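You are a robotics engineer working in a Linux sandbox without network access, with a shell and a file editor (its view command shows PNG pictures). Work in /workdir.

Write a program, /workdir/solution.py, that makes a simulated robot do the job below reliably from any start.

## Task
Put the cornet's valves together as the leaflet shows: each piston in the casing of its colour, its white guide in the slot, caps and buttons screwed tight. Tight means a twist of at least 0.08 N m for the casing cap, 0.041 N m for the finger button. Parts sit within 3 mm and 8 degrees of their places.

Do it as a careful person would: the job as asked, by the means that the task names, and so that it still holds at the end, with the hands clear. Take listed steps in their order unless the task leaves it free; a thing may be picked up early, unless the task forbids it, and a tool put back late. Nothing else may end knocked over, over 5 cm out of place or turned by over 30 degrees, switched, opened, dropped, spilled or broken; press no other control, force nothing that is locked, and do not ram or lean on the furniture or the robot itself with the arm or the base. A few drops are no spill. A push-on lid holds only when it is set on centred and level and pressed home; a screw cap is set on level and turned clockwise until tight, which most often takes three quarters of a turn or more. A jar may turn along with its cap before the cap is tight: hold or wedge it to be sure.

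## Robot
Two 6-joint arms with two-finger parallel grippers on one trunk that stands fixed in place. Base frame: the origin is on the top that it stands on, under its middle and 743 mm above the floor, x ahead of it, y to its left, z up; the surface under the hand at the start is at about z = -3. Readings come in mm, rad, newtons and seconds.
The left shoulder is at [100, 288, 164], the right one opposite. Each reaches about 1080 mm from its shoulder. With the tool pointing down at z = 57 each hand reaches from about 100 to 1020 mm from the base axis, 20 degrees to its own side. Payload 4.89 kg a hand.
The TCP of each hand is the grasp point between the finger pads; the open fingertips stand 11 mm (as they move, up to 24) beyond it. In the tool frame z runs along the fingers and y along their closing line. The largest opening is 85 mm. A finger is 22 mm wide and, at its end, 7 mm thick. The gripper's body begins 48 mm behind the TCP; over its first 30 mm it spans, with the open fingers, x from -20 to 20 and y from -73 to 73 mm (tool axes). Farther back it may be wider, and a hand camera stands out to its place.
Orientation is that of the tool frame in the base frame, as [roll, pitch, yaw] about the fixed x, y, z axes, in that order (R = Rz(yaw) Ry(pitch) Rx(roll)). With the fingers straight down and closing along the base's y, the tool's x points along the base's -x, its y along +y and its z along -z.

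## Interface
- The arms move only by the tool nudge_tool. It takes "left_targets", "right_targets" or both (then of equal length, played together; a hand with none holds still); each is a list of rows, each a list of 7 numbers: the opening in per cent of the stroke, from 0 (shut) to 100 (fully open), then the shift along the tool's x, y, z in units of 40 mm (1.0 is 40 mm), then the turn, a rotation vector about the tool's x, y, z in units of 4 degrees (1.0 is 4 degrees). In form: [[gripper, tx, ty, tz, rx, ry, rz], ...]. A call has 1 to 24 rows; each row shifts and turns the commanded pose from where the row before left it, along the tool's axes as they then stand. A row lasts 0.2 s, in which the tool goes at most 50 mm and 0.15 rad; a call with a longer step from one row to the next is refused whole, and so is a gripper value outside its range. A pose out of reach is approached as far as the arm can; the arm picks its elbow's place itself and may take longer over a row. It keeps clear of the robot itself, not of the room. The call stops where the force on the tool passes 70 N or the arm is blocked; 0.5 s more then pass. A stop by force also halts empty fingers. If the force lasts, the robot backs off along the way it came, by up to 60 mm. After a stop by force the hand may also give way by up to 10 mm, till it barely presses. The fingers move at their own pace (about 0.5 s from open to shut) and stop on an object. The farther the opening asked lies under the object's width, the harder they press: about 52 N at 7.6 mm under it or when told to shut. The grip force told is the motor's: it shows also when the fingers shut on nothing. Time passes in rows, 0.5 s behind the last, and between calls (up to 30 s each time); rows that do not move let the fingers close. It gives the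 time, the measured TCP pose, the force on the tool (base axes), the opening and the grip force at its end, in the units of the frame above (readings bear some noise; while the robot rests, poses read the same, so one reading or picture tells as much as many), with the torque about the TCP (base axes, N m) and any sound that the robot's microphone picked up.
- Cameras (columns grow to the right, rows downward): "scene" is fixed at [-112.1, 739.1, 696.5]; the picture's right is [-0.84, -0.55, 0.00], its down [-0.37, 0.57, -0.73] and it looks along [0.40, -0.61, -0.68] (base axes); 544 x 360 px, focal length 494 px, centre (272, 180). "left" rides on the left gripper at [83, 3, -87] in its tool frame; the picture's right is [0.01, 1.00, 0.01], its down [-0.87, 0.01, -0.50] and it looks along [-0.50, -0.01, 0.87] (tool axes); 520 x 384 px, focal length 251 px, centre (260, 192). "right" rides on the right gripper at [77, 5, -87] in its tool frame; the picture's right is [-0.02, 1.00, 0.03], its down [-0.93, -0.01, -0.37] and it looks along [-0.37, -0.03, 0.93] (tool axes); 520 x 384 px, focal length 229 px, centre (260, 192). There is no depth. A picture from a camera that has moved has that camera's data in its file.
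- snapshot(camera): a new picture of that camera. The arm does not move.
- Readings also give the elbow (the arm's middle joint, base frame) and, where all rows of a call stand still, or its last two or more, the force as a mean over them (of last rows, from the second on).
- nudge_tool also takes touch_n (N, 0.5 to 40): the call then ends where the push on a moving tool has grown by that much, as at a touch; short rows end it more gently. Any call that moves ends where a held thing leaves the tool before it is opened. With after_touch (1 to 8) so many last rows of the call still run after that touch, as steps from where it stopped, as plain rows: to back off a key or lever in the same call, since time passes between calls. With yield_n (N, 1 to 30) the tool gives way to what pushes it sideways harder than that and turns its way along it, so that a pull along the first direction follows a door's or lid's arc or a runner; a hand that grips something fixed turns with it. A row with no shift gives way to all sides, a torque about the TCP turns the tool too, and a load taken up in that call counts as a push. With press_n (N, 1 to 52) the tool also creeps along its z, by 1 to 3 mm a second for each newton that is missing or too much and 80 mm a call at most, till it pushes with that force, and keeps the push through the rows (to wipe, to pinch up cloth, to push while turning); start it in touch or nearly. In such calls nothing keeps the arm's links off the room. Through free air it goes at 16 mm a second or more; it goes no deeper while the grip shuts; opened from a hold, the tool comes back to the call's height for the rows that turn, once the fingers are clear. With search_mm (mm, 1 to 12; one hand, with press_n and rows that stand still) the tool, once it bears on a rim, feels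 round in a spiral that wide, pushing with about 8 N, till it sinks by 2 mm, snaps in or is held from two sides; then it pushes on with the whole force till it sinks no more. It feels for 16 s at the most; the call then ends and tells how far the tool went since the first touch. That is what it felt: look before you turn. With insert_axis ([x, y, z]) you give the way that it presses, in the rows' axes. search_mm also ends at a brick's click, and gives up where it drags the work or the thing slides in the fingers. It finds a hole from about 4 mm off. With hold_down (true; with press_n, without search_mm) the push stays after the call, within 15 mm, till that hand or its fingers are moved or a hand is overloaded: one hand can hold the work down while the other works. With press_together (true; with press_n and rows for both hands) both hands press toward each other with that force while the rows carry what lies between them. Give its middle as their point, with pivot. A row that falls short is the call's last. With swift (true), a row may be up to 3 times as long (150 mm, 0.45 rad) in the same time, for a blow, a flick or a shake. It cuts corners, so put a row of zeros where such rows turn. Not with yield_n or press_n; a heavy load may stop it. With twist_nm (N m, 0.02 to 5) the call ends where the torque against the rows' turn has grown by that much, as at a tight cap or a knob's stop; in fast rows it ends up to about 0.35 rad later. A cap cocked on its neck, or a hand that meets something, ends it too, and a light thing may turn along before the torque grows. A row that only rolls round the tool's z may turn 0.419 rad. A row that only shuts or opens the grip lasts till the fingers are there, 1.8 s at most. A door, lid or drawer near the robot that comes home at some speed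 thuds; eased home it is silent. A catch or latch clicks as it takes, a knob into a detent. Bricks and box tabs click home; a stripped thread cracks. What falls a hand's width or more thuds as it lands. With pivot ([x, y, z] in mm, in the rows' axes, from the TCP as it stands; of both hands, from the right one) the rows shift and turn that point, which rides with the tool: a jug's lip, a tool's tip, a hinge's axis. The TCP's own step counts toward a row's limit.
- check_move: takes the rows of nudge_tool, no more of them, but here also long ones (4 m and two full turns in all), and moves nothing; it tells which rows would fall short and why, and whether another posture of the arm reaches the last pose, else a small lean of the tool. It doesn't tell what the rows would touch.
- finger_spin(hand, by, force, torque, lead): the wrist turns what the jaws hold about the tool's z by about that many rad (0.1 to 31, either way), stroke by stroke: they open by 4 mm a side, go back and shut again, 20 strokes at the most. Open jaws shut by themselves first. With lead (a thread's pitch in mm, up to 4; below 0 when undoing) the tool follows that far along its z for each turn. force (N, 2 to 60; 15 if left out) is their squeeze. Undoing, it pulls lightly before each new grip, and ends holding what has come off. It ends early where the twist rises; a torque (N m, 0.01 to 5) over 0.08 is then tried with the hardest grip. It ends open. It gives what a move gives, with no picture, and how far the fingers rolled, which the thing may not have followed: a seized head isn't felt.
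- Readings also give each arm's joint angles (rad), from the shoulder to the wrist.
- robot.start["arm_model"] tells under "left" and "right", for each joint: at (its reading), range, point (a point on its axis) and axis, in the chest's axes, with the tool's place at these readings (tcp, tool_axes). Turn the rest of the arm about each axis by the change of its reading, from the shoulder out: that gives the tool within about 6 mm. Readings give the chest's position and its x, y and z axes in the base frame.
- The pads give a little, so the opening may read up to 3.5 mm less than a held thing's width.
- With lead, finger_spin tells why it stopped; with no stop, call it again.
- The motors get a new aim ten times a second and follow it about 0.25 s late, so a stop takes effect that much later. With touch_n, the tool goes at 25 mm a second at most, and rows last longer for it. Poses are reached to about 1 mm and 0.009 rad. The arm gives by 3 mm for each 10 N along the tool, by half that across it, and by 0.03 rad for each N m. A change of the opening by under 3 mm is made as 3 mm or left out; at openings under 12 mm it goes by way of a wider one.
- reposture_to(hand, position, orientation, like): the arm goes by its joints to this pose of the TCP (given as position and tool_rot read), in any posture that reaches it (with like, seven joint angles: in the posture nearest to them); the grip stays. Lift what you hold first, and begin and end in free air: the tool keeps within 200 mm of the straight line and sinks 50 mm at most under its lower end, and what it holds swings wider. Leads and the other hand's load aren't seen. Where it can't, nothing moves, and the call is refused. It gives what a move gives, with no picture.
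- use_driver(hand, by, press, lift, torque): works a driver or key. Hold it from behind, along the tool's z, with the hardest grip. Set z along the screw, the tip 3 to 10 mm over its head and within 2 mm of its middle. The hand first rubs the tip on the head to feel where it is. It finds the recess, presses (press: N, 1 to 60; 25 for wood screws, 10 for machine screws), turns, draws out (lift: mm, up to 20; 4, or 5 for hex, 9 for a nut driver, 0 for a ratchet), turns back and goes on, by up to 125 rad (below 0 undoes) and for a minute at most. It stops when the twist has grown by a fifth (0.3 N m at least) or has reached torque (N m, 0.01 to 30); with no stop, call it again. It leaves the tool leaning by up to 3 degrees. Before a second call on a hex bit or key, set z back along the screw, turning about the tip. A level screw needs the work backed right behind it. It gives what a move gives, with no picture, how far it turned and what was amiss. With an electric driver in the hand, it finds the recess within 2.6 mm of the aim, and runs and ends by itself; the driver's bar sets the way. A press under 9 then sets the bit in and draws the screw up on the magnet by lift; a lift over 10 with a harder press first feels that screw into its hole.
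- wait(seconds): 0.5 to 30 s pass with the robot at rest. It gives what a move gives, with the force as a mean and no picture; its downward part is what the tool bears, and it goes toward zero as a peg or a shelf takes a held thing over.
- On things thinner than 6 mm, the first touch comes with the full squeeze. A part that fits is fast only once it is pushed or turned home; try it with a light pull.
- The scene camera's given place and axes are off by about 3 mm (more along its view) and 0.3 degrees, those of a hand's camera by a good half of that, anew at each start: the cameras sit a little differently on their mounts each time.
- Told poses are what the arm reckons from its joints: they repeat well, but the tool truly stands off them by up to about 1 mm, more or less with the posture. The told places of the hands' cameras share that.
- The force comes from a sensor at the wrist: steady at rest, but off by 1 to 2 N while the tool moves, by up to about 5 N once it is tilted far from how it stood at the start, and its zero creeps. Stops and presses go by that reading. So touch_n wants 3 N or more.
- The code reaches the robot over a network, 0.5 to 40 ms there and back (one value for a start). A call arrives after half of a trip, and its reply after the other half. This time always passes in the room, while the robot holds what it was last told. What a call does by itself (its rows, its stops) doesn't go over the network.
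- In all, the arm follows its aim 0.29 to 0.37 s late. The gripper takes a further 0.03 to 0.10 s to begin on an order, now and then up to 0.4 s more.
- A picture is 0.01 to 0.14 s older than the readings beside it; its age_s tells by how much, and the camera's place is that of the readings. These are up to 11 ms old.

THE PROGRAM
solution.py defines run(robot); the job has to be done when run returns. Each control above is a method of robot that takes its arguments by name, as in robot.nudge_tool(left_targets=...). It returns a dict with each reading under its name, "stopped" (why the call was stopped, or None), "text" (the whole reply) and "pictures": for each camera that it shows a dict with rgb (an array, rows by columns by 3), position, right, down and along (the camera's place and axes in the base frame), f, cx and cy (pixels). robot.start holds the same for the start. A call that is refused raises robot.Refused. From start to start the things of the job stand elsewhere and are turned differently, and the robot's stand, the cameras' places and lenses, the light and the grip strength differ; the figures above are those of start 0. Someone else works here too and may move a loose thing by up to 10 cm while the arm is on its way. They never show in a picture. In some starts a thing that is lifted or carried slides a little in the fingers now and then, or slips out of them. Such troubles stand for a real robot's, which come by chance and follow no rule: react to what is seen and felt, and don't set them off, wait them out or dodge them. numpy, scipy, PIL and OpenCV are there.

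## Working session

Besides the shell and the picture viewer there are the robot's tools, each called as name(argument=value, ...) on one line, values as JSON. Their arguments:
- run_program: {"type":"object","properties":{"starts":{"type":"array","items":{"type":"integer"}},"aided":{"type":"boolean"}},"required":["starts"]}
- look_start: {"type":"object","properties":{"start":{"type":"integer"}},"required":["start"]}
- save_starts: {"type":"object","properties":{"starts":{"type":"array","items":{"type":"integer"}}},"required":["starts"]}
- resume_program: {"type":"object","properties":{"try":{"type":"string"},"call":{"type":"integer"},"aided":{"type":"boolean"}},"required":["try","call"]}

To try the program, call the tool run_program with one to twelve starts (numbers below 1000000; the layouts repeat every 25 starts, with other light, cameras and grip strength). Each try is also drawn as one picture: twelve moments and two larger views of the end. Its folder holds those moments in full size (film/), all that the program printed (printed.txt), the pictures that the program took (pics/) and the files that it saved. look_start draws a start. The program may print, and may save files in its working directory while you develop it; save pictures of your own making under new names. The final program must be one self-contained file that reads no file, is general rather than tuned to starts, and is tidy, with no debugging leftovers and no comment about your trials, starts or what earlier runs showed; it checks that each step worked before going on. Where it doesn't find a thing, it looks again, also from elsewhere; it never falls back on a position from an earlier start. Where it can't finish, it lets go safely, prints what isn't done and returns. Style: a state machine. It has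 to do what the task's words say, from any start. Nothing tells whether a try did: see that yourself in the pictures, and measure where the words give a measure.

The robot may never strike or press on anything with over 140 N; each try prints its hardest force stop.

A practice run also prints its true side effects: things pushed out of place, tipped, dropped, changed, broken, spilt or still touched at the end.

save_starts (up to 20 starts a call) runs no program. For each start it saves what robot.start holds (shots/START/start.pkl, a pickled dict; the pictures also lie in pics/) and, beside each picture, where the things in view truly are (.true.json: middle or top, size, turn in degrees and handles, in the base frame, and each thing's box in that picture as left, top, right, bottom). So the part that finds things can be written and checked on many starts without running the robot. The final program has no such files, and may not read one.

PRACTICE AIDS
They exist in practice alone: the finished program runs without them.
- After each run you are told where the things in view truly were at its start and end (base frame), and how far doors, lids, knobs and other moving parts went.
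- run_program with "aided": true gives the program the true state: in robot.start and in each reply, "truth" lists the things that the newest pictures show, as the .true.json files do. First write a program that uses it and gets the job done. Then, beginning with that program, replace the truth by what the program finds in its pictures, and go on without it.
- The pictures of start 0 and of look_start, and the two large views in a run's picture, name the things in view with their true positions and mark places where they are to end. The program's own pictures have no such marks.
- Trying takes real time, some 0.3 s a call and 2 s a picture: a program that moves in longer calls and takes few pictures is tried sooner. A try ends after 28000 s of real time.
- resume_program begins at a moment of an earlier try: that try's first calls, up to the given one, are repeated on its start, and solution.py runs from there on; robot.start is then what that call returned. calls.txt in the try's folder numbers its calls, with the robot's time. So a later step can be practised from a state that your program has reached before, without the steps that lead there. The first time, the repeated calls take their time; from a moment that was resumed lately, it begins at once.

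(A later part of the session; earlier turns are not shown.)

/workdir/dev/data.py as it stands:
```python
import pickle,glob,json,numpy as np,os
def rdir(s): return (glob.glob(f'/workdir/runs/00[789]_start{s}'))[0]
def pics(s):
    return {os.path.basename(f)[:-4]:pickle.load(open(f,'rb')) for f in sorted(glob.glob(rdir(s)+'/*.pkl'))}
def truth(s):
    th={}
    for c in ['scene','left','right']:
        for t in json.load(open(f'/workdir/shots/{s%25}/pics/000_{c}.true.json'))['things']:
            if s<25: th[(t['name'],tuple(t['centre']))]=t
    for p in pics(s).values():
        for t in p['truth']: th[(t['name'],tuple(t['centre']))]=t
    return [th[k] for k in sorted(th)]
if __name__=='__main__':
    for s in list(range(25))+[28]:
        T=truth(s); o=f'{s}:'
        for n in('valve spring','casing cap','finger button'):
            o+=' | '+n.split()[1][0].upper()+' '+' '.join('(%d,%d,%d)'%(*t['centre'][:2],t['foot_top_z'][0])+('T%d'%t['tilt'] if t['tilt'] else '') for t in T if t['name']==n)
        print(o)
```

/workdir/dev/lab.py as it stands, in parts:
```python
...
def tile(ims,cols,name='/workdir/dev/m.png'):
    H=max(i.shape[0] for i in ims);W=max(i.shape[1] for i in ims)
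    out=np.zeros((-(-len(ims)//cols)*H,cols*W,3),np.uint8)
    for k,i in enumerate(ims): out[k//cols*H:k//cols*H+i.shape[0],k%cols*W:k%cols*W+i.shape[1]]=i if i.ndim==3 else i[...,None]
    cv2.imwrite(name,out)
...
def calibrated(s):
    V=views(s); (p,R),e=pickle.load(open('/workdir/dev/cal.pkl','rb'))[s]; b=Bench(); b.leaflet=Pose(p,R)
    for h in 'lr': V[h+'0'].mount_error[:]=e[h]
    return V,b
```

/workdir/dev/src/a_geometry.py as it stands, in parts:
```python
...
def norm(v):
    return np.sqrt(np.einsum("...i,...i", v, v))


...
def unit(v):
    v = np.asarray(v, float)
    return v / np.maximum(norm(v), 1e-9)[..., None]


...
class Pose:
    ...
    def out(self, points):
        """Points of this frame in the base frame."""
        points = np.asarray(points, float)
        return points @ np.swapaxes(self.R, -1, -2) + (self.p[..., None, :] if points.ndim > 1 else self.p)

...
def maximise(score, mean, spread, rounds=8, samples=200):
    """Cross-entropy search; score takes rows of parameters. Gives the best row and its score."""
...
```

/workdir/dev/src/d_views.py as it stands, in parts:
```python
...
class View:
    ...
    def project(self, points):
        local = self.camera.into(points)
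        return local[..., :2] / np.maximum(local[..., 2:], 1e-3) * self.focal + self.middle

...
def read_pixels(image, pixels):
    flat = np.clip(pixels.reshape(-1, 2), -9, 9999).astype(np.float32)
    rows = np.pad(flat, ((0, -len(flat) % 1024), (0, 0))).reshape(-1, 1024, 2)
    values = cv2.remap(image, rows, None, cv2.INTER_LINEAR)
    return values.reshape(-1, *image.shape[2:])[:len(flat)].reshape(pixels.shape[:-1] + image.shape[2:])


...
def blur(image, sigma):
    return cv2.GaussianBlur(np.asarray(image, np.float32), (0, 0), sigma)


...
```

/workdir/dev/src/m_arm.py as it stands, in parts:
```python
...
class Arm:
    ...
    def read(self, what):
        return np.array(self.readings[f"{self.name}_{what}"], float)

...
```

```bash
cd /workdir && OMP_NUM_THREADS=1 python dev/t_ba.py | sort -n
```

```text
4 l 250 [ 2.1 -0.2  0.9] f0.0% k0.000 r0.092 | [ 2.1 -0.1  0.8] f0.0% k-0.001 r0.092
4 r 239 [ 0.9 -1.8  3.1] f0.0% k0.000 r0.099 | [ 1.  -1.8  2.9] f0.0% k-0.000 r0.098
5 l 258 [0.  0.8 2.9] f0.0% k0.000 r0.112 | [0.1 0.8 2.8] f0.0% k-0.000 r0.112
5 r 224 [ 1.1 -0.2  6.3] f0.0% k0.000 r0.111 | [-0.9 -0.9  9.2] f-0.8% k0.005 r0.107
7 l 274 [ 3.7  2.  -1.2] f0.0% k0.000 r0.085 | [ 3.4  2.  -0.6] f-0.2% k0.000 r0.085
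7 r 271 [ 1.9 -0.3 -2.1] f0.0% k0.000 r0.105 | [ 2.  -0.3 -2.3] f-0.0% k-0.002 r0.103
```

```bash
cd /workdir && cat > dev/t.py <<'EOF'
exec(open('dev/lab.py').read())
C=[]
for s in range(12):
    V,b=calibrated(s)
    for h in 'lr':
        vs=[v for n,v in V.items() if n[0]==h]
        g=[np.dstack(np.gradient(blur(np.sqrt(v.rgb.mean(-1)),0.7))[::-1]) for v in vs]; g=[x/np.sqrt(norm(x)+1e-3)[...,None] for x in g]
        T=np.mean([np.dstack([x[...,0]**2,2*x[...,0]*x[...,1],x[...,1]**2]) for x in g],0).astype(np.float32)
        C.append((s,h,vs[8],T))
def outline(m):
    x,a,b,c,d=m; q=np.array([(x,42.5+a,c),(x,42.5+b,c),(x,42.5+b,d),(x,42.5+a,d)]); P=[];D=[]
    for sg in(1,-1):
        for i in range(4):
            u,w=q[i]*[1,sg,1],q[(i+1)%4]*[1,sg,1]; P.append(np.linspace(u,w,10)[1:-1]); D.append(np.tile(unit(w-u),(8,1)))
    return np.concatenate(P),np.concatenate(D)
def sc(v,T,P,D):
    uv=v.project(v.tool.out(P)); t=unit(v.project(v.tool.out(P+D))-uv); n=t[...,::-1]*[1,-1]; G=read_pixels(T,uv)
    return (G[...,0]*n[...,0]**2+G[...,1]*n[...,0]*n[...,1]+G[...,2]*n[...,1]**2)
def total(rows):
    O=[outline(m) for m in rows]; P=np.array([o[0] for o in O]); return sum(sc(v,T,P-sh[i],O[0][1]).mean(1) for i,(s,h,v,T) in enumerate(C))
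m=[11,1.5,7.3,-26.5,9.5]; sh=np.zeros((24,3))
for it in range(3):
    P,D=outline(m)
    sh=np.array([maximise(lambda r:sc(v,T,P-r[:,None],D).mean(1),[0,0,0],[1.5,1,2],10,400)[0] for s,h,v,T in C])
    m,_=maximise(total,m,[0,.2,.2,.3,.3],8,100); print(m,sh.mean(0),sh.std(0))
for (s,h,v,T),d in zip(C,sh): print(s,h,v.mount_error[:3].round(1),d.round(1),v.opening,end=' | ' if h=='l' else '\n')
ims=[]
for i in (3,11,14):
    s,h,v,T=C[i]; im=cv2.resize(np.clip((T[...,0]+T[...,2])*130,0,255).astype(np.uint8),None,fx=5,fy=5,interpolation=cv2.INTER_CUBIC); im=cv2.cvtColor(im,cv2.COLOR_GRAY2BGR)
    uv=v.project(v.tool.out(P-sh[i]))
    for p in uv: cv2.circle(im,tuple(map(int,np.rint((p+.5)*5-.5))),1,(0,0,255),-1)
    o=(uv.min(0)*5-40).astype(int); ims.append(im[o[1]:o[1]+480,o[0]:o[0]+420])
tile(ims,3)
EOF
OMP_NUM_THREADS=1 python dev/t.py
```

```text
[ 11.     1.75   7.11 -26.5    7.81] [ 0.14  0.02 -0.56] [0.49 0.3  0.59]
[ 11.     1.75   7.11 -26.5    7.81] [ 0.15  0.01 -0.68] [0.47 0.29 0.4 ]
[ 11.     1.75   7.11 -26.5    7.81] [ 0.15  0.01 -0.68] [0.47 0.29 0.4 ]
0 l [ 1.6 -0.8 -0.4] [ 0.3  0.2 -0.7] 85.0 | 0 r [-0.5 -0.4  2.5] [ 0.7  0.1 -0.5] 85.0
1 l [ 1.7 -1.4  0.9] [ 0.3  0.1 -0.4] 85.0 | 1 r [ 1.   2.4 -1. ] [ 0.5  0.2 -0.4] 85.0
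2 l [ 0.8 -1.   1.7] [ 0.1 -0.2 -0.3] 85.0 | 2 r [ 0.6 -0.3 -0.9] [-0.1  0.2 -0.5] 85.0
3 l [0.9 0.4 2.9] [ 0.2 -0.3 -0.9] 85.0 | 3 r [1.6 0.5 1.1] [-0.1 -0.5 -0.8] 85.0
4 l [ 2.4 -0.3  1.5] [ 0.1 -0.3 -0.3] 85.0 | 4 r [ 0.7 -2.1  2.5] [ 0.6 -0.4 -0.8] 85.0
5 l [0.2 0.5 3.4] [-0.2  0.  -1.8] 85.0 | 5 r [ 1.4 -0.7  6.4] [-1.4  0.7 -0.7] 85.0
6 l [ 2.9 -1.9 -1.7] [ 0.5  0.2 -1.3] 85.0 | 6 r [ 0.7  0.1 -0.4] [ 1.  -0.1 -0.4] 85.0
7 l [ 4.7  1.4 -0.8] [-0.6  0.3 -0.5] 85.0 | 7 r [ 2.4 -0.3 -1.9] [ 0.3 -0.1 -0.8] 85.0
8 l [1.3 1.  3.1] [ 0.6 -0.2 -0.3] 85.0 | 8 r [ 1.6  0.  -0.9] [ 0.2  0.2 -0.5] 85.0
9 l [ 0.8 -0.1  3. ] [ 0.1 -0.1 -0.5] 85.0 | 9 r [ 2.3 -1.2 -2.7] [ 0.6  0.2 -0.8] 85.0
10 l [1.9 1.6 1.3] [-0.1 -0.1  0.1] 85.0 | 10 r [ 5.3  0.4 -3.9] [ 0.2 -0.2 -1. ] 85.0
11 l [ 3.3 -0.9 -1.8] [-0.2  0.5 -0.7] 85.0 | 11 r [ 1.1 -0.3 -0.3] [-0.1 -0.3 -1.3] 85.0
```

View /workdir/dev/m.png

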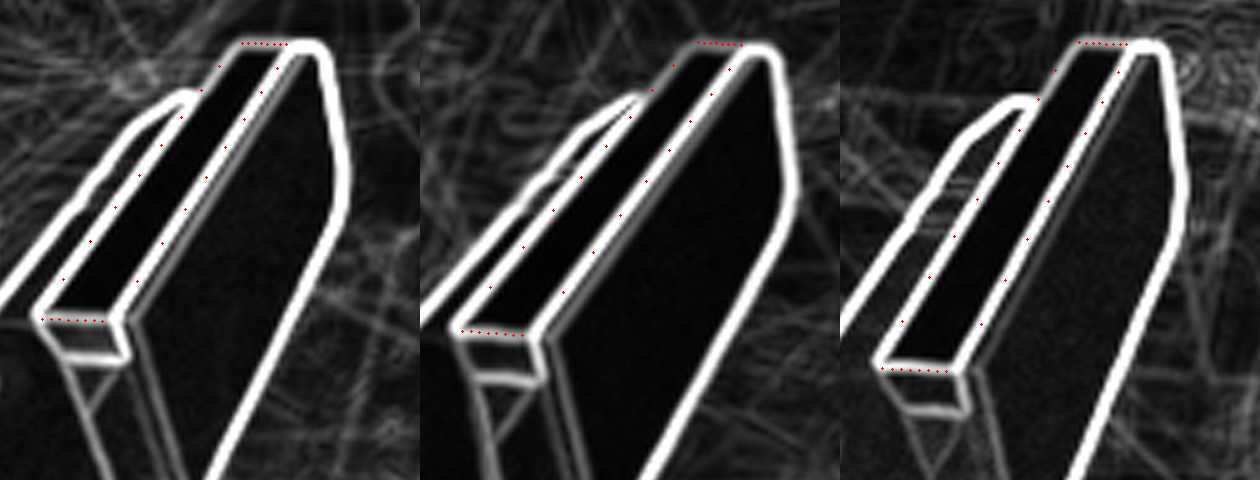

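```bash
cd /workdir && wc -l dev/src/*.py && cat dev/src/a_geometry.py dev/src/b_robot_model.py
```

```text
  182 dev/src/a_geometry.py
   86 dev/src/b_robot_model.py
  155 dev/src/c_bench.py
   82 dev/src/d_views.py
  210 dev/src/e_fixtures.py
  218 dev/src/m_arm.py
  933 total
"""Puts the three valves of a cornet together: springs, pistons, caps, finger buttons.

Lengths are in mm and in the base frame. Measures of the cornet and its parts are nominal; they are
multiplied by the size factor that is measured on the cornet. The state machine is at the end.
"""
import itertools
import math
from dataclasses import dataclass, field, replace

import cv2
import numpy as np
from scipy import ndimage
from scipy.optimize import least_squares
from scipy.sparse.csgraph import dijkstra
from scipy.spatial.transform import Rotation

# ---------------------------------------------------------------------------------------- geometry

EX, EY, UP = np.eye(3)
POINTING_DOWN = np.diag([-1.0, 1.0, -1.0])


def norm(v):
    return np.sqrt(np.einsum("...i,...i", v, v))


def dot(a, b):
    return np.einsum("...i,...i", a, b)


def unit(v):
    v = np.asarray(v, float)
    return v / np.maximum(norm(v), 1e-9)[..., None]


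def wrap(degrees):
    return (degrees + 180.0) % 360.0 - 180.0


def turn(axis, degrees):
    """Rotation matrix, or matrices, about an axis."""
    vector = np.radians(degrees)[..., None] * np.asarray(axis, float)
    return Rotation.from_rotvec(vector.reshape(-1, 3)).as_matrix().reshape(*vector.shape, 3)


def heading(degrees):
    angle = np.radians(degrees)
    return np.stack([np.cos(angle), np.sin(angle), 0 * angle], -1)


def bearing(v):
    return np.degrees(np.arctan2(v[..., 1], v[..., 0]))


def angle_between(a, b):
    return np.degrees(np.arccos(np.clip(dot(unit(a), unit(b)), -1, 1)))


def across(axis):
    """Two unit vectors at right angles to an axis and to each other."""
    first = unit(np.cross(axis, [0.31, 0.52, 0.43]))
    return first, np.cross(axis, first)


def tool_axes(yaw, pitch=0.0, roll=0.0):
    """The tool pointing down, its camera looking toward yaw; pitch tips the fingers that way."""
    return turn(UP, yaw) @ turn(-EY, pitch) @ turn(EX, roll) @ POINTING_DOWN


@dataclass(frozen=True)
class Pose:
    """A rigid placement, or an array of them."""
    p: np.ndarray
    R: np.ndarray

    def __getitem__(self, index):
        return Pose(self.p[index], self.R[index])

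    def __len__(self):
        return len(self.p)

    @staticmethod
    def stack(poses):
        return Pose(np.concatenate([q.p.reshape(-1, 3) for q in poses]),
                    np.concatenate([q.R.reshape(-1, 3, 3) for q in poses]))

    @staticmethod
    def putting(local, target, axes):
        """The pose with these axes that puts a point of its own frame on the target."""
        p = target - np.einsum("...ij,...j", axes, np.asarray(local, float))
        return Pose(p, np.broadcast_to(axes, (*p.shape, 3)).copy())

    def shifted(self, by):
        return Pose.putting(np.zeros(3), self.p + by, self.R)

    def backed(self, distance):
        return self.shifted(-distance * self.R[..., 2])

    def out(self, points):
        """Points of this frame in the base frame."""
        points = np.asarray(points, float)
        return points @ np.swapaxes(self.R, -1, -2) + (self.p[..., None, :] if points.ndim > 1 else self.p)

    def into(self, points):
        return (points - self.p) @ self.R


def line_between(a, b, step=20.0, step_degrees=6.0):
    """Poses along the straight way from a to b, without a."""
    spin = Rotation.from_matrix(a.R.T @ b.R).as_rotvec()
    count = max(1, math.ceil(norm(b.p - a.p) / step), math.ceil(math.degrees(norm(spin)) / step_degrees))
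    share = np.arange(1, count + 1)[:, None] / count
    return Pose(a.p + share * (b.p - a.p), a.R @ Rotation.from_rotvec(share * spin).as_matrix())


class Box:
    def __init__(self, frame, low, high):
        low, high = np.asarray(low, float), np.asarray(high, float)
        self.frame = Pose(frame.out((low + high) / 2), frame.R)
        self.half = (high - low) / 2
        self.hull = frame.out(list(itertools.product(*zip(low, high))))

    def distance(self, points):
        over = np.abs(self.frame.into(points)) - self.half
        return norm(np.maximum(over, 0)) + np.minimum(over.max(-1), 0)


class Cone:
    """A cylinder or cone with flat ends."""

    def __init__(self, start, end, radius, end_radius=None):
        self.start, end = np.asarray(start, float), np.asarray(end, float)
        self.axis, self.length = unit(end - self.start), norm(end - self.start)
        self.radius = radius
        end_radius = radius if end_radius is None else end_radius
        self.slope = (end_radius - radius) / self.length
        ring = heading(np.arange(0, 360, 22.5))[:, :2] @ np.array(across(self.axis))
        self.hull = np.r_[self.start + radius * ring, end + end_radius * ring]

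    def distance(self, points):
        offset = points - self.start
        along = offset @ self.axis
        radial = np.sqrt(np.maximum(dot(offset, offset) - along ** 2, 0))
        side = (radial - self.radius - self.slope * np.clip(along, 0, self.length)) / math.hypot(1, self.slope)
        ends = np.maximum(-along, along - self.length)
        return np.hypot(np.maximum(side, 0), np.maximum(ends, 0)) + np.minimum(np.maximum(side, ends), 0)


def distance_to(solids, points, far=90.0):
    """Distance of each point from the nearest solid, exact up to far."""
    flat = points.reshape(-1, 3)
    x, y, z = np.ascontiguousarray(flat.T)
    nearest = np.full(len(flat), far)
    for solid in solids:
        low, high = solid.hull.min(0) - far, solid.hull.max(0) + far
        near = np.flatnonzero((z < high[2]) & (z > low[2]) & (x > low[0]) & (x < high[0]) & (y > low[1]) & (y < high[1]))
        if len(near):
            nearest[near] = np.minimum(nearest[near], solid.distance(flat[near]))
    return nearest.reshape(points.shape[:-1])


def distance_to_segment(points, start, end):
    way = end - start
    share = np.clip(dot(points - start, way) / dot(way, way), 0, 1)
    return norm(points - start - share[..., None] * way)


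def maximise(score, mean, spread, rounds=8, samples=200):
    """Cross-entropy search; score takes rows of parameters. Gives the best row and its score."""
    rng = np.random.default_rng(0)
    mean, root = np.array(mean, float), np.diag(np.array(spread, float))
    best, best_score = mean, -np.inf
    for _ in range(rounds):
        rows = mean + rng.standard_normal((samples, len(mean))) @ root.T
        rows[0], rows[1] = mean, best
        scores = score(rows)
        order = np.argsort(-scores)[:max(8, samples // 10)]
        best, best_score = rows[order[0]], scores[order[0]]
        offsets = rows[order] - (mean + rows[order].mean(0)) / 2
        mean = rows[order].mean(0)
        root = np.linalg.cholesky(0.9 * offsets.T @ offsets / len(order) + 0.1 * root @ root.T + 1e-12 * np.eye(len(mean)))
    return best, float(best_score)


# ------------------------------------------------------------------------------------- robot model

SIDES = {"left": 1, "right": -1}
UPPER_ARM, FOREARM, WRIST_ASIDE, WRIST_LINK, TOOL_LENGTH = 425.0, 392.0, 134.0, 100.0, 242.0
JOINT_LOW = np.array([-2.9, -1.6, 0.3, -1.1, 0.35, -3.0])
JOINT_HIGH = np.array([2.9, 1.9, 2.82, 4.7, 2.8, 3.0])
JOINT_STEP = math.radians(0.1)
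FULL_OPENING = 85.0
PAD_HALF_WIDTH = 11.0


def arm_base(side):
    return np.array([60.0, 420.0 * side, 164.0])


def joint_angles(side, tool):
    """Inverse kinematics with the elbow up; NaN where a pose is out of reach."""
    z, x = tool.R[..., 2], tool.R[..., 0]
    wrist = tool.p - TOOL_LENGTH * z - arm_base(side)
    with np.errstate(invalid="ignore"):
        swing = bearing(wrist) + side * np.degrees(np.arcsin(WRIST_ASIDE / norm(wrist[..., :2])))
        ahead = heading(swing)
        inward = -side * np.cross(UP, ahead)
        link = unit(side * np.cross(inward, z))
        reach = wrist - WRIST_LINK * link
        a, c = dot(reach, ahead), reach[..., 2]
        elbow = np.arccos((a * a + c * c - UPPER_ARM ** 2 - FOREARM ** 2) / (2 * UPPER_ARM * FOREARM))
    shoulder = np.arctan2(a, c) - np.arctan2(FOREARM * np.sin(elbow), UPPER_ARM + FOREARM * np.cos(elbow))
    bend = shoulder + elbow - np.arctan2(-link[..., 2], dot(link, ahead))
    roll = -side * np.arctan2(dot(np.cross(-link, x), z), dot(-link, x))
    return np.stack([-side * np.radians(swing), shoulder, elbow, bend, np.arccos(np.clip(dot(z, inward), -1, 1)), roll], -1)


def arm_shape(side, joints):
    """Forward kinematics: the tool's pose, and the links as (start, end, radius) from the base out."""
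    swing, shoulder, elbow, bend, tip, roll = np.moveaxis(joints[..., None], -2, 0)
    ahead = heading(np.degrees(-side * swing[..., 0]))
    inward = -side * np.cross(UP, ahead)
    base = arm_base(side) + 0 * ahead
    knee = base + UPPER_ARM * (np.sin(shoulder) * ahead + np.cos(shoulder) * UP)
    cuff = knee + FOREARM * (np.sin(shoulder + elbow) * ahead + np.cos(shoulder + elbow) * UP)
    link = np.cos(shoulder + elbow - bend) * ahead - np.sin(shoulder + elbow - bend) * UP
    wrist = cuff + WRIST_ASIDE * inward + WRIST_LINK * link
    z = np.cos(tip) * inward + np.sin(tip) * side * np.cross(link, inward)
    x = -np.cos(roll) * link + side * np.sin(roll) * np.cross(z, link)
    links = [(base - 170 * UP, base + 20 * UP, 62), (base + 38 * inward, base + 158 * inward, 60),
             (base + 138 * inward, knee + 138 * inward, 50), (knee + 27 * inward, knee + 147 * inward, 55),
             (knee + 7 * inward, cuff + 7 * inward, 40), (cuff - 13 * inward, cuff + 127 * inward, 40),
             (wrist - 120 * link, wrist, 40), (wrist - 20 * z, wrist + 120 * z, 40)]
    return Pose(wrist + TOOL_LENGTH * z, np.stack([x, np.cross(z, x), z], -1)), links


def fingertip(opening):
    """How far the fingertips stand beyond the TCP."""
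    return math.sqrt(57.15 ** 2 - (opening / 2 - 5.1) ** 2) - 32.2


def beads(start, end, radius, count):
    """Spheres (x, y, z, radius) along a line."""
    share = np.linspace(0, 1, count)[:, None]
    centres = np.asarray(start, float)[..., None, :] * (1 - share) + np.asarray(end, float)[..., None, :] * share
    return np.concatenate([centres, np.full((*centres.shape[:-1], 1), float(radius))], -1)


def finger_pieces(opening):
    """The convex pieces of both fingers, each as spheres in the tool frame; the pads come first."""
    y, tip = opening / 2, fingertip(opening)
    pad = [beads((-11, y + back, tip - up), (11, y + back, tip - up), 0, 3 if up else 5)
           for back in (0, 7.3) for up in (0, 8, 18, 36)]
    pad_back = [beads((x, y + 9, tip - 11), (x, y + 10, tip - 40), 4.5, 4) for x in (-5, 5)]
    knuckle = [beads((x, y + 10, tip - 43), (x, y + 25, tip - 48), 7, 2) for x in (-8, 8)]
    outer = [beads((x, y + 25, tip - 48), (x, 52 + y / 3, -66 - y / 3), 8, 4) for x in (-7, 7)]
    inner = [beads((x, y + 8, tip - 44), (x, 13, -80), 7, 3) for x in (-13, 13)]
    return [np.concatenate(piece) * [1, sign, 1, 1] for piece in (pad, pad_back, knuckle, outer, inner) for sign in (1, -1)]


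HAND_BODY = np.concatenate([
    beads((0, -24, -70), (0, 24, -70), 22, 3), beads((0, 0, -108), (0, 0, -135), 41, 2),
    beads((-41, -5, -98), (-41, 5, -110), 19, 2), beads((45, 0, -104), (55, 0, -102), 16, 2),
    beads((80, -10, -101), (80, 14, -101), 26, 2)])


def hand_spheres(opening):
    return np.concatenate([*finger_pieces(opening), HAND_BODY])
```

```bash
cd /workdir && cat dev/src/c_bench.py dev/src/d_views.py
```

```text
# ------------------------------------------------------------------------------ things on the bench

@dataclass(frozen=True)
class Kind:
    name: str
    sections: tuple         # (from, to, radius) along the axis, from the foot
    held_by: int            # the section that the fingers take for fitting
    bite: float             # how far the fingertips then reach below the part's top

    @property
    def height(self):
        return self.sections[-1][1]

    @property
    def widest(self):
        return max(self.sections, key=lambda section: section[2])


SPRING = Kind("spring", ((0, 36, 7.4),), 0, 11)
PISTON = Kind("piston", ((0, 64, 8.3), (64, 94, 2.3)), 1, 21)
CAP = Kind("cap", ((0, 10, 12.6),), 0, 7.5)
BUTTON = Kind("button", ((0, 6, 4.5), (6, 14.5, 8.5)), 1, 8.5)
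SMALL_KINDS = (SPRING, CAP, BUTTON)
COLOURS = ("red", "green", "blue")

VALVE_PITCH, RIM_HEIGHT, BORE, NECK = 27.0, 135.0, 9.1, 10.7
RACK_PITCH, RACK_FLOOR = 55.0, 12.0
CORNET_BOARD = ((-60, -180, 0), (60, 180, 12))
RACK_BOARD = ((-95, -93, 0), (95, 37, 8))
TRAY_BOARD = ((-95, -65, 0), (95, 65, 8))
CORNET_BLOCKS = (((-29, -45, 11), (29, 45, 37)), ((20, -128, 11), (48, -112, 85)))
RACK_BLOCK = ((-80, -16, 7), (80, 16, 35))
CORNET_TUBES = (
    ((-24, 178, 97, 13), (-24, 165, 97, 12), (-24, 150, 97, 7), (-24, -122, 97, 6), (-24, -141, 87, 6),
     (-24, -147, 67, 6), (-24, -140, 47, 6), (-24, -122, 38, 6), (-24, -85, 38, 6), (0, -55, 40, 6), (0, -38, 42, 6)),
    ((0, -38, 62, 6), (0, -108, 62, 6), (0, -116, 71, 6), (0, -108, 80, 6), (0, -38, 80, 6)),
    ((0, 38, 62, 6), (0, 78, 62, 6), (0, 86, 71, 6), (0, 78, 80, 6), (0, 38, 80, 6)),
    ((-10, 0, 60, 6), (-32, 0, 60, 6), (-40, 0, 68, 6), (-32, 0, 77, 6), (-10, 0, 77, 6)),
    ((0, 38, 42, 6), (0, 58, 41, 6), (35, 88, 40, 6), (35, 112, 40, 6), (35, 130, 47, 6), (35, 137, 67, 6.5),
     (35, 130, 86, 6.5), (35, 112, 93, 6.5), (35, 0, 93, 8.5), (35, -70, 93, 11.5), (35, -110, 93, 15.5),
     (35, -140, 93, 22), (35, -161, 93, 31), (35, -174, 93, 42), (35, -184, 93, 59)))
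LEAFLET_HALF = (210.0, 148.5)
BASE_FRAME = Pose(np.zeros(3), np.eye(3))
UNEXPLORED = (((130, -150, 0), (390, 150, 190)), ((390, -400, 0), (760, 400, 270)))     # avoided until it is seen


@dataclass(frozen=True, eq=False)
class Part:
    kind: Kind
    size: float
    centre: np.ndarray
    axis: np.ndarray = field(default_factory=UP.copy)   # from the foot to the top
    colour: str = None
    guide: np.ndarray = None                            # the way that a piston's guide points

    def at(self, height):
        """The point of the axis at a nominal height over the foot."""
        return self.centre + (height - self.kind.height / 2) * self.size * self.axis

    @property
    def top(self):
        return self.at(self.kind.height)

    @property
    def tilt(self):
        return float(angle_between(self.axis, UP))

    def solids(self):
        return [Cone(self.at(low), self.at(high), radius * self.size) for low, high, radius in self.kind.sections]

    def spheres(self):
        return np.pad(np.concatenate([solid.hull[::2] for solid in self.solids()]), ((0, 0), (0, 1)))

    def seen_from(self, pose):
        guide = None if self.guide is None else self.guide @ pose.R
        return replace(self, centre=pose.into(self.centre), axis=self.axis @ pose.R, guide=guide)

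    def carried_by(self, pose):
        guide = None if self.guide is None else pose.R @ self.guide
        return replace(self, centre=pose.out(self.centre), axis=pose.R @ self.axis, guide=guide)


@dataclass(frozen=True)
class Fixture:
    """Something screwed to the table: its origin on the table, its turn and its size factor."""
    origin: np.ndarray
    yaw: float
    size: float = 1.0

    @property
    def frame(self):
        return Pose(self.origin, turn(UP, self.yaw))

    def at(self, points):
        return self.frame.out(np.asarray(points, float) * self.size)

    def box(self, corners):
        return Box(self.frame, *(np.array(corners, float) * self.size))

    def cone(self, start, end):
        return Cone(self.at(start[:3]), self.at(end[:3]), start[3] * self.size, end[3] * self.size)


class Bench:
    """What is known of the table and of everything that stands on it."""

    def __init__(self):
        self.level = -5.0
        self.leaflet = None     # pose of the printed face: x to the left, y up the sheet, z out of its back
        self.cornet = self.rack = self.tray = None
        self.pins = []
        self.parts = []

    @property
    def size(self):
        return self.cornet.size

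    def boards(self):
        boards = ((self.cornet, CORNET_BOARD), (self.rack, RACK_BOARD), (self.tray, TRAY_BOARD))
        return [fixture.box(corners) for fixture, corners in boards if fixture]

    def uprights(self):
        """The fixed things that stand up from the table and the boards."""
        solids = [Cone((0, 0, -10), (0, 0, 100), 54), Cone((0, 0, 100), (0, 0, 1200), 36)]
        if self.leaflet is not None:
            width, height = LEAFLET_HALF
            floor = Pose(self.leaflet.p * [1, 1, 0] + self.level * UP, turn(UP, bearing(self.leaflet.R[:, 1])))
            solids += [Box(self.leaflet, (-width - 3, -height - 3, -2), (width + 3, height + 3, 10)),
                       Box(floor, (0, -width, 0), (130, width, 150))]
        if self.cornet:
            solids += [self.cornet.box(block) for block in CORNET_BLOCKS]
            solids += [self.cornet.cone(a, b) for tube in CORNET_TUBES for a, b in zip(tube, tube[1:])]
            for y in (-VALVE_PITCH, 0, VALVE_PITCH):
                solids += [self.cornet.cone((0, y, 37, 12), (0, y, RIM_HEIGHT - 7, 11.7)),
                           self.cornet.cone((0, y, RIM_HEIGHT - 7, NECK), (0, y, RIM_HEIGHT, NECK))]
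        if self.rack:
            solids.append(self.rack.box(RACK_BLOCK))
            solids += [self.rack.cone((x, -60, 7, 4.5), (x, -60, 21, 4.5)) for x in (-RACK_PITCH, 0, RACK_PITCH)]
        return solids + self.pins

    def solids(self, without=None):
        table = Box(BASE_FRAME, (-900, -1500, -400), (1500, 1500, self.level))
        loose = [solid for part in self.parts if part is not without for solid in part.solids()]
        unexplored = [] if self.cornet else [Box(BASE_FRAME, *corners) for corners in UNEXPLORED]
        return [table] + self.boards() + self.uprights() + loose + unexplored

    def floor(self, points):
        """Height of the table or the board under each point."""
        heights = np.full(points.shape[:-1], self.level)
        for board in self.boards():
            on_it = (np.abs(board.frame.into(points))[..., :2] < board.half[:2]).all(-1)
            heights = np.where(on_it, self.level + 2 * board.half[2], heights)
        return heights


# ---------------------------------------------------------------------------------------- pictures

class View:
    """A picture of a hand camera. Its mount error is shared by all pictures of that camera."""

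    def __init__(self, picture, tool, opening, mount_error, arms):
        self.rgb = np.ascontiguousarray(picture["rgb"], np.uint8)
        self.told = Pose(np.array(picture["position"], float), np.array([picture[key] for key in ("right", "down", "along")]).T)
        self.focal, self.middle = picture["f"], np.array([picture["cx"], picture["cy"]]) - 0.5
        self.tool, self.opening, self.mount_error, self.arms = tool, opening, mount_error, arms
        logs = np.log(self.rgb.astype(np.float32) + 12)
        self.shade = logs.mean(-1)
        self.tint = logs @ np.array([[0.707, 0.408], [-0.707, 0.408], [0, -0.816]], np.float32)

    @property
    def camera(self):
        error = self.mount_error
        return Pose(self.told.p + self.tool.R @ error[:3], self.told.R @ Rotation.from_rotvec(error[3:]).as_matrix())

    def project(self, points):
        local = self.camera.into(points)
        return local[..., :2] / np.maximum(local[..., 2:], 1e-3) * self.focal + self.middle

    def sample(self, image, points):
        """The image's values where these points appear; 0 outside it."""
        return read_pixels(image, self.project(points))

    def covered(self, hulls, grow):
        """The pixels that convex things cover."""
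        mask, camera = np.zeros(self.rgb.shape[:2], np.uint8), self.camera
        for hull in hulls:
            local = camera.into(hull)
            front, back = local[local[:, 2] > 8], local[local[:, 2] <= 8, None]
            if len(front):
                cut = front + (back - front) * (front[:, 2:] - 8) / (front[:, 2:] - back[..., 2:])
                local = np.r_[front, cut.reshape(-1, 3)]
                outline = cv2.convexHull(np.rint(local[:, :2] / local[:, 2:] * self.focal + self.middle).astype(np.int32))
                cv2.fillConvexPoly(mask, outline, 1)
        return cv2.dilate(mask, disc(grow)) > 0

    def clear_of(self, solids=(), grow=2):
        """1 where neither the robot nor one of the solids is in the picture."""
        corners = np.array(list(itertools.product((-0.8, 0.8), repeat=3)))
        hand = [self.tool.out((piece[:, None, :3] + piece[:, None, 3:] * corners).reshape(-1, 3))
                for piece in finger_pieces(self.opening) + [HAND_BODY[:3]]]
        robot = self.covered(hand + [link.hull for link in self.arms], 5)
        return (~robot & ~self.covered([solid.hull for solid in solids], grow)).astype(np.float32)


def read_pixels(image, pixels):
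    flat = np.clip(pixels.reshape(-1, 2), -9, 9999).astype(np.float32)
    rows = np.pad(flat, ((0, -len(flat) % 1024), (0, 0))).reshape(-1, 1024, 2)
    values = cv2.remap(image, rows, None, cv2.INTER_LINEAR)
    return values.reshape(-1, *image.shape[2:])[:len(flat)].reshape(pixels.shape[:-1] + image.shape[2:])


def disc(radius):
    span = np.arange(-int(radius), int(radius) + 1)
    return (np.hypot(span, span[:, None]) <= radius + 0.3).astype(np.uint8)


def blur(image, sigma):
    return cv2.GaussianBlur(np.asarray(image, np.float32), (0, 0), sigma)


def grid(xs, ys, z=0.0):
    x, y = np.meshgrid(xs, ys, indexing="ij")
    return np.stack([x, y, np.full(x.shape, float(z))], -1)


def border(low, high, step):
    """Points round a rectangle, and the outward direction at each."""
    points, outward = [], []
    for axis, sign in itertools.product((0, 1), (-1, 1)):
        for along in np.arange(low[1 - axis] + step / 2, high[1 - axis], step):
            point = np.zeros(3)
            point[axis], point[1 - axis] = (high if sign > 0 else low)[axis], along
            points.append(point)
            outward.append(sign * np.eye(3)[axis])
    return np.array(points), np.array(outward)
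```

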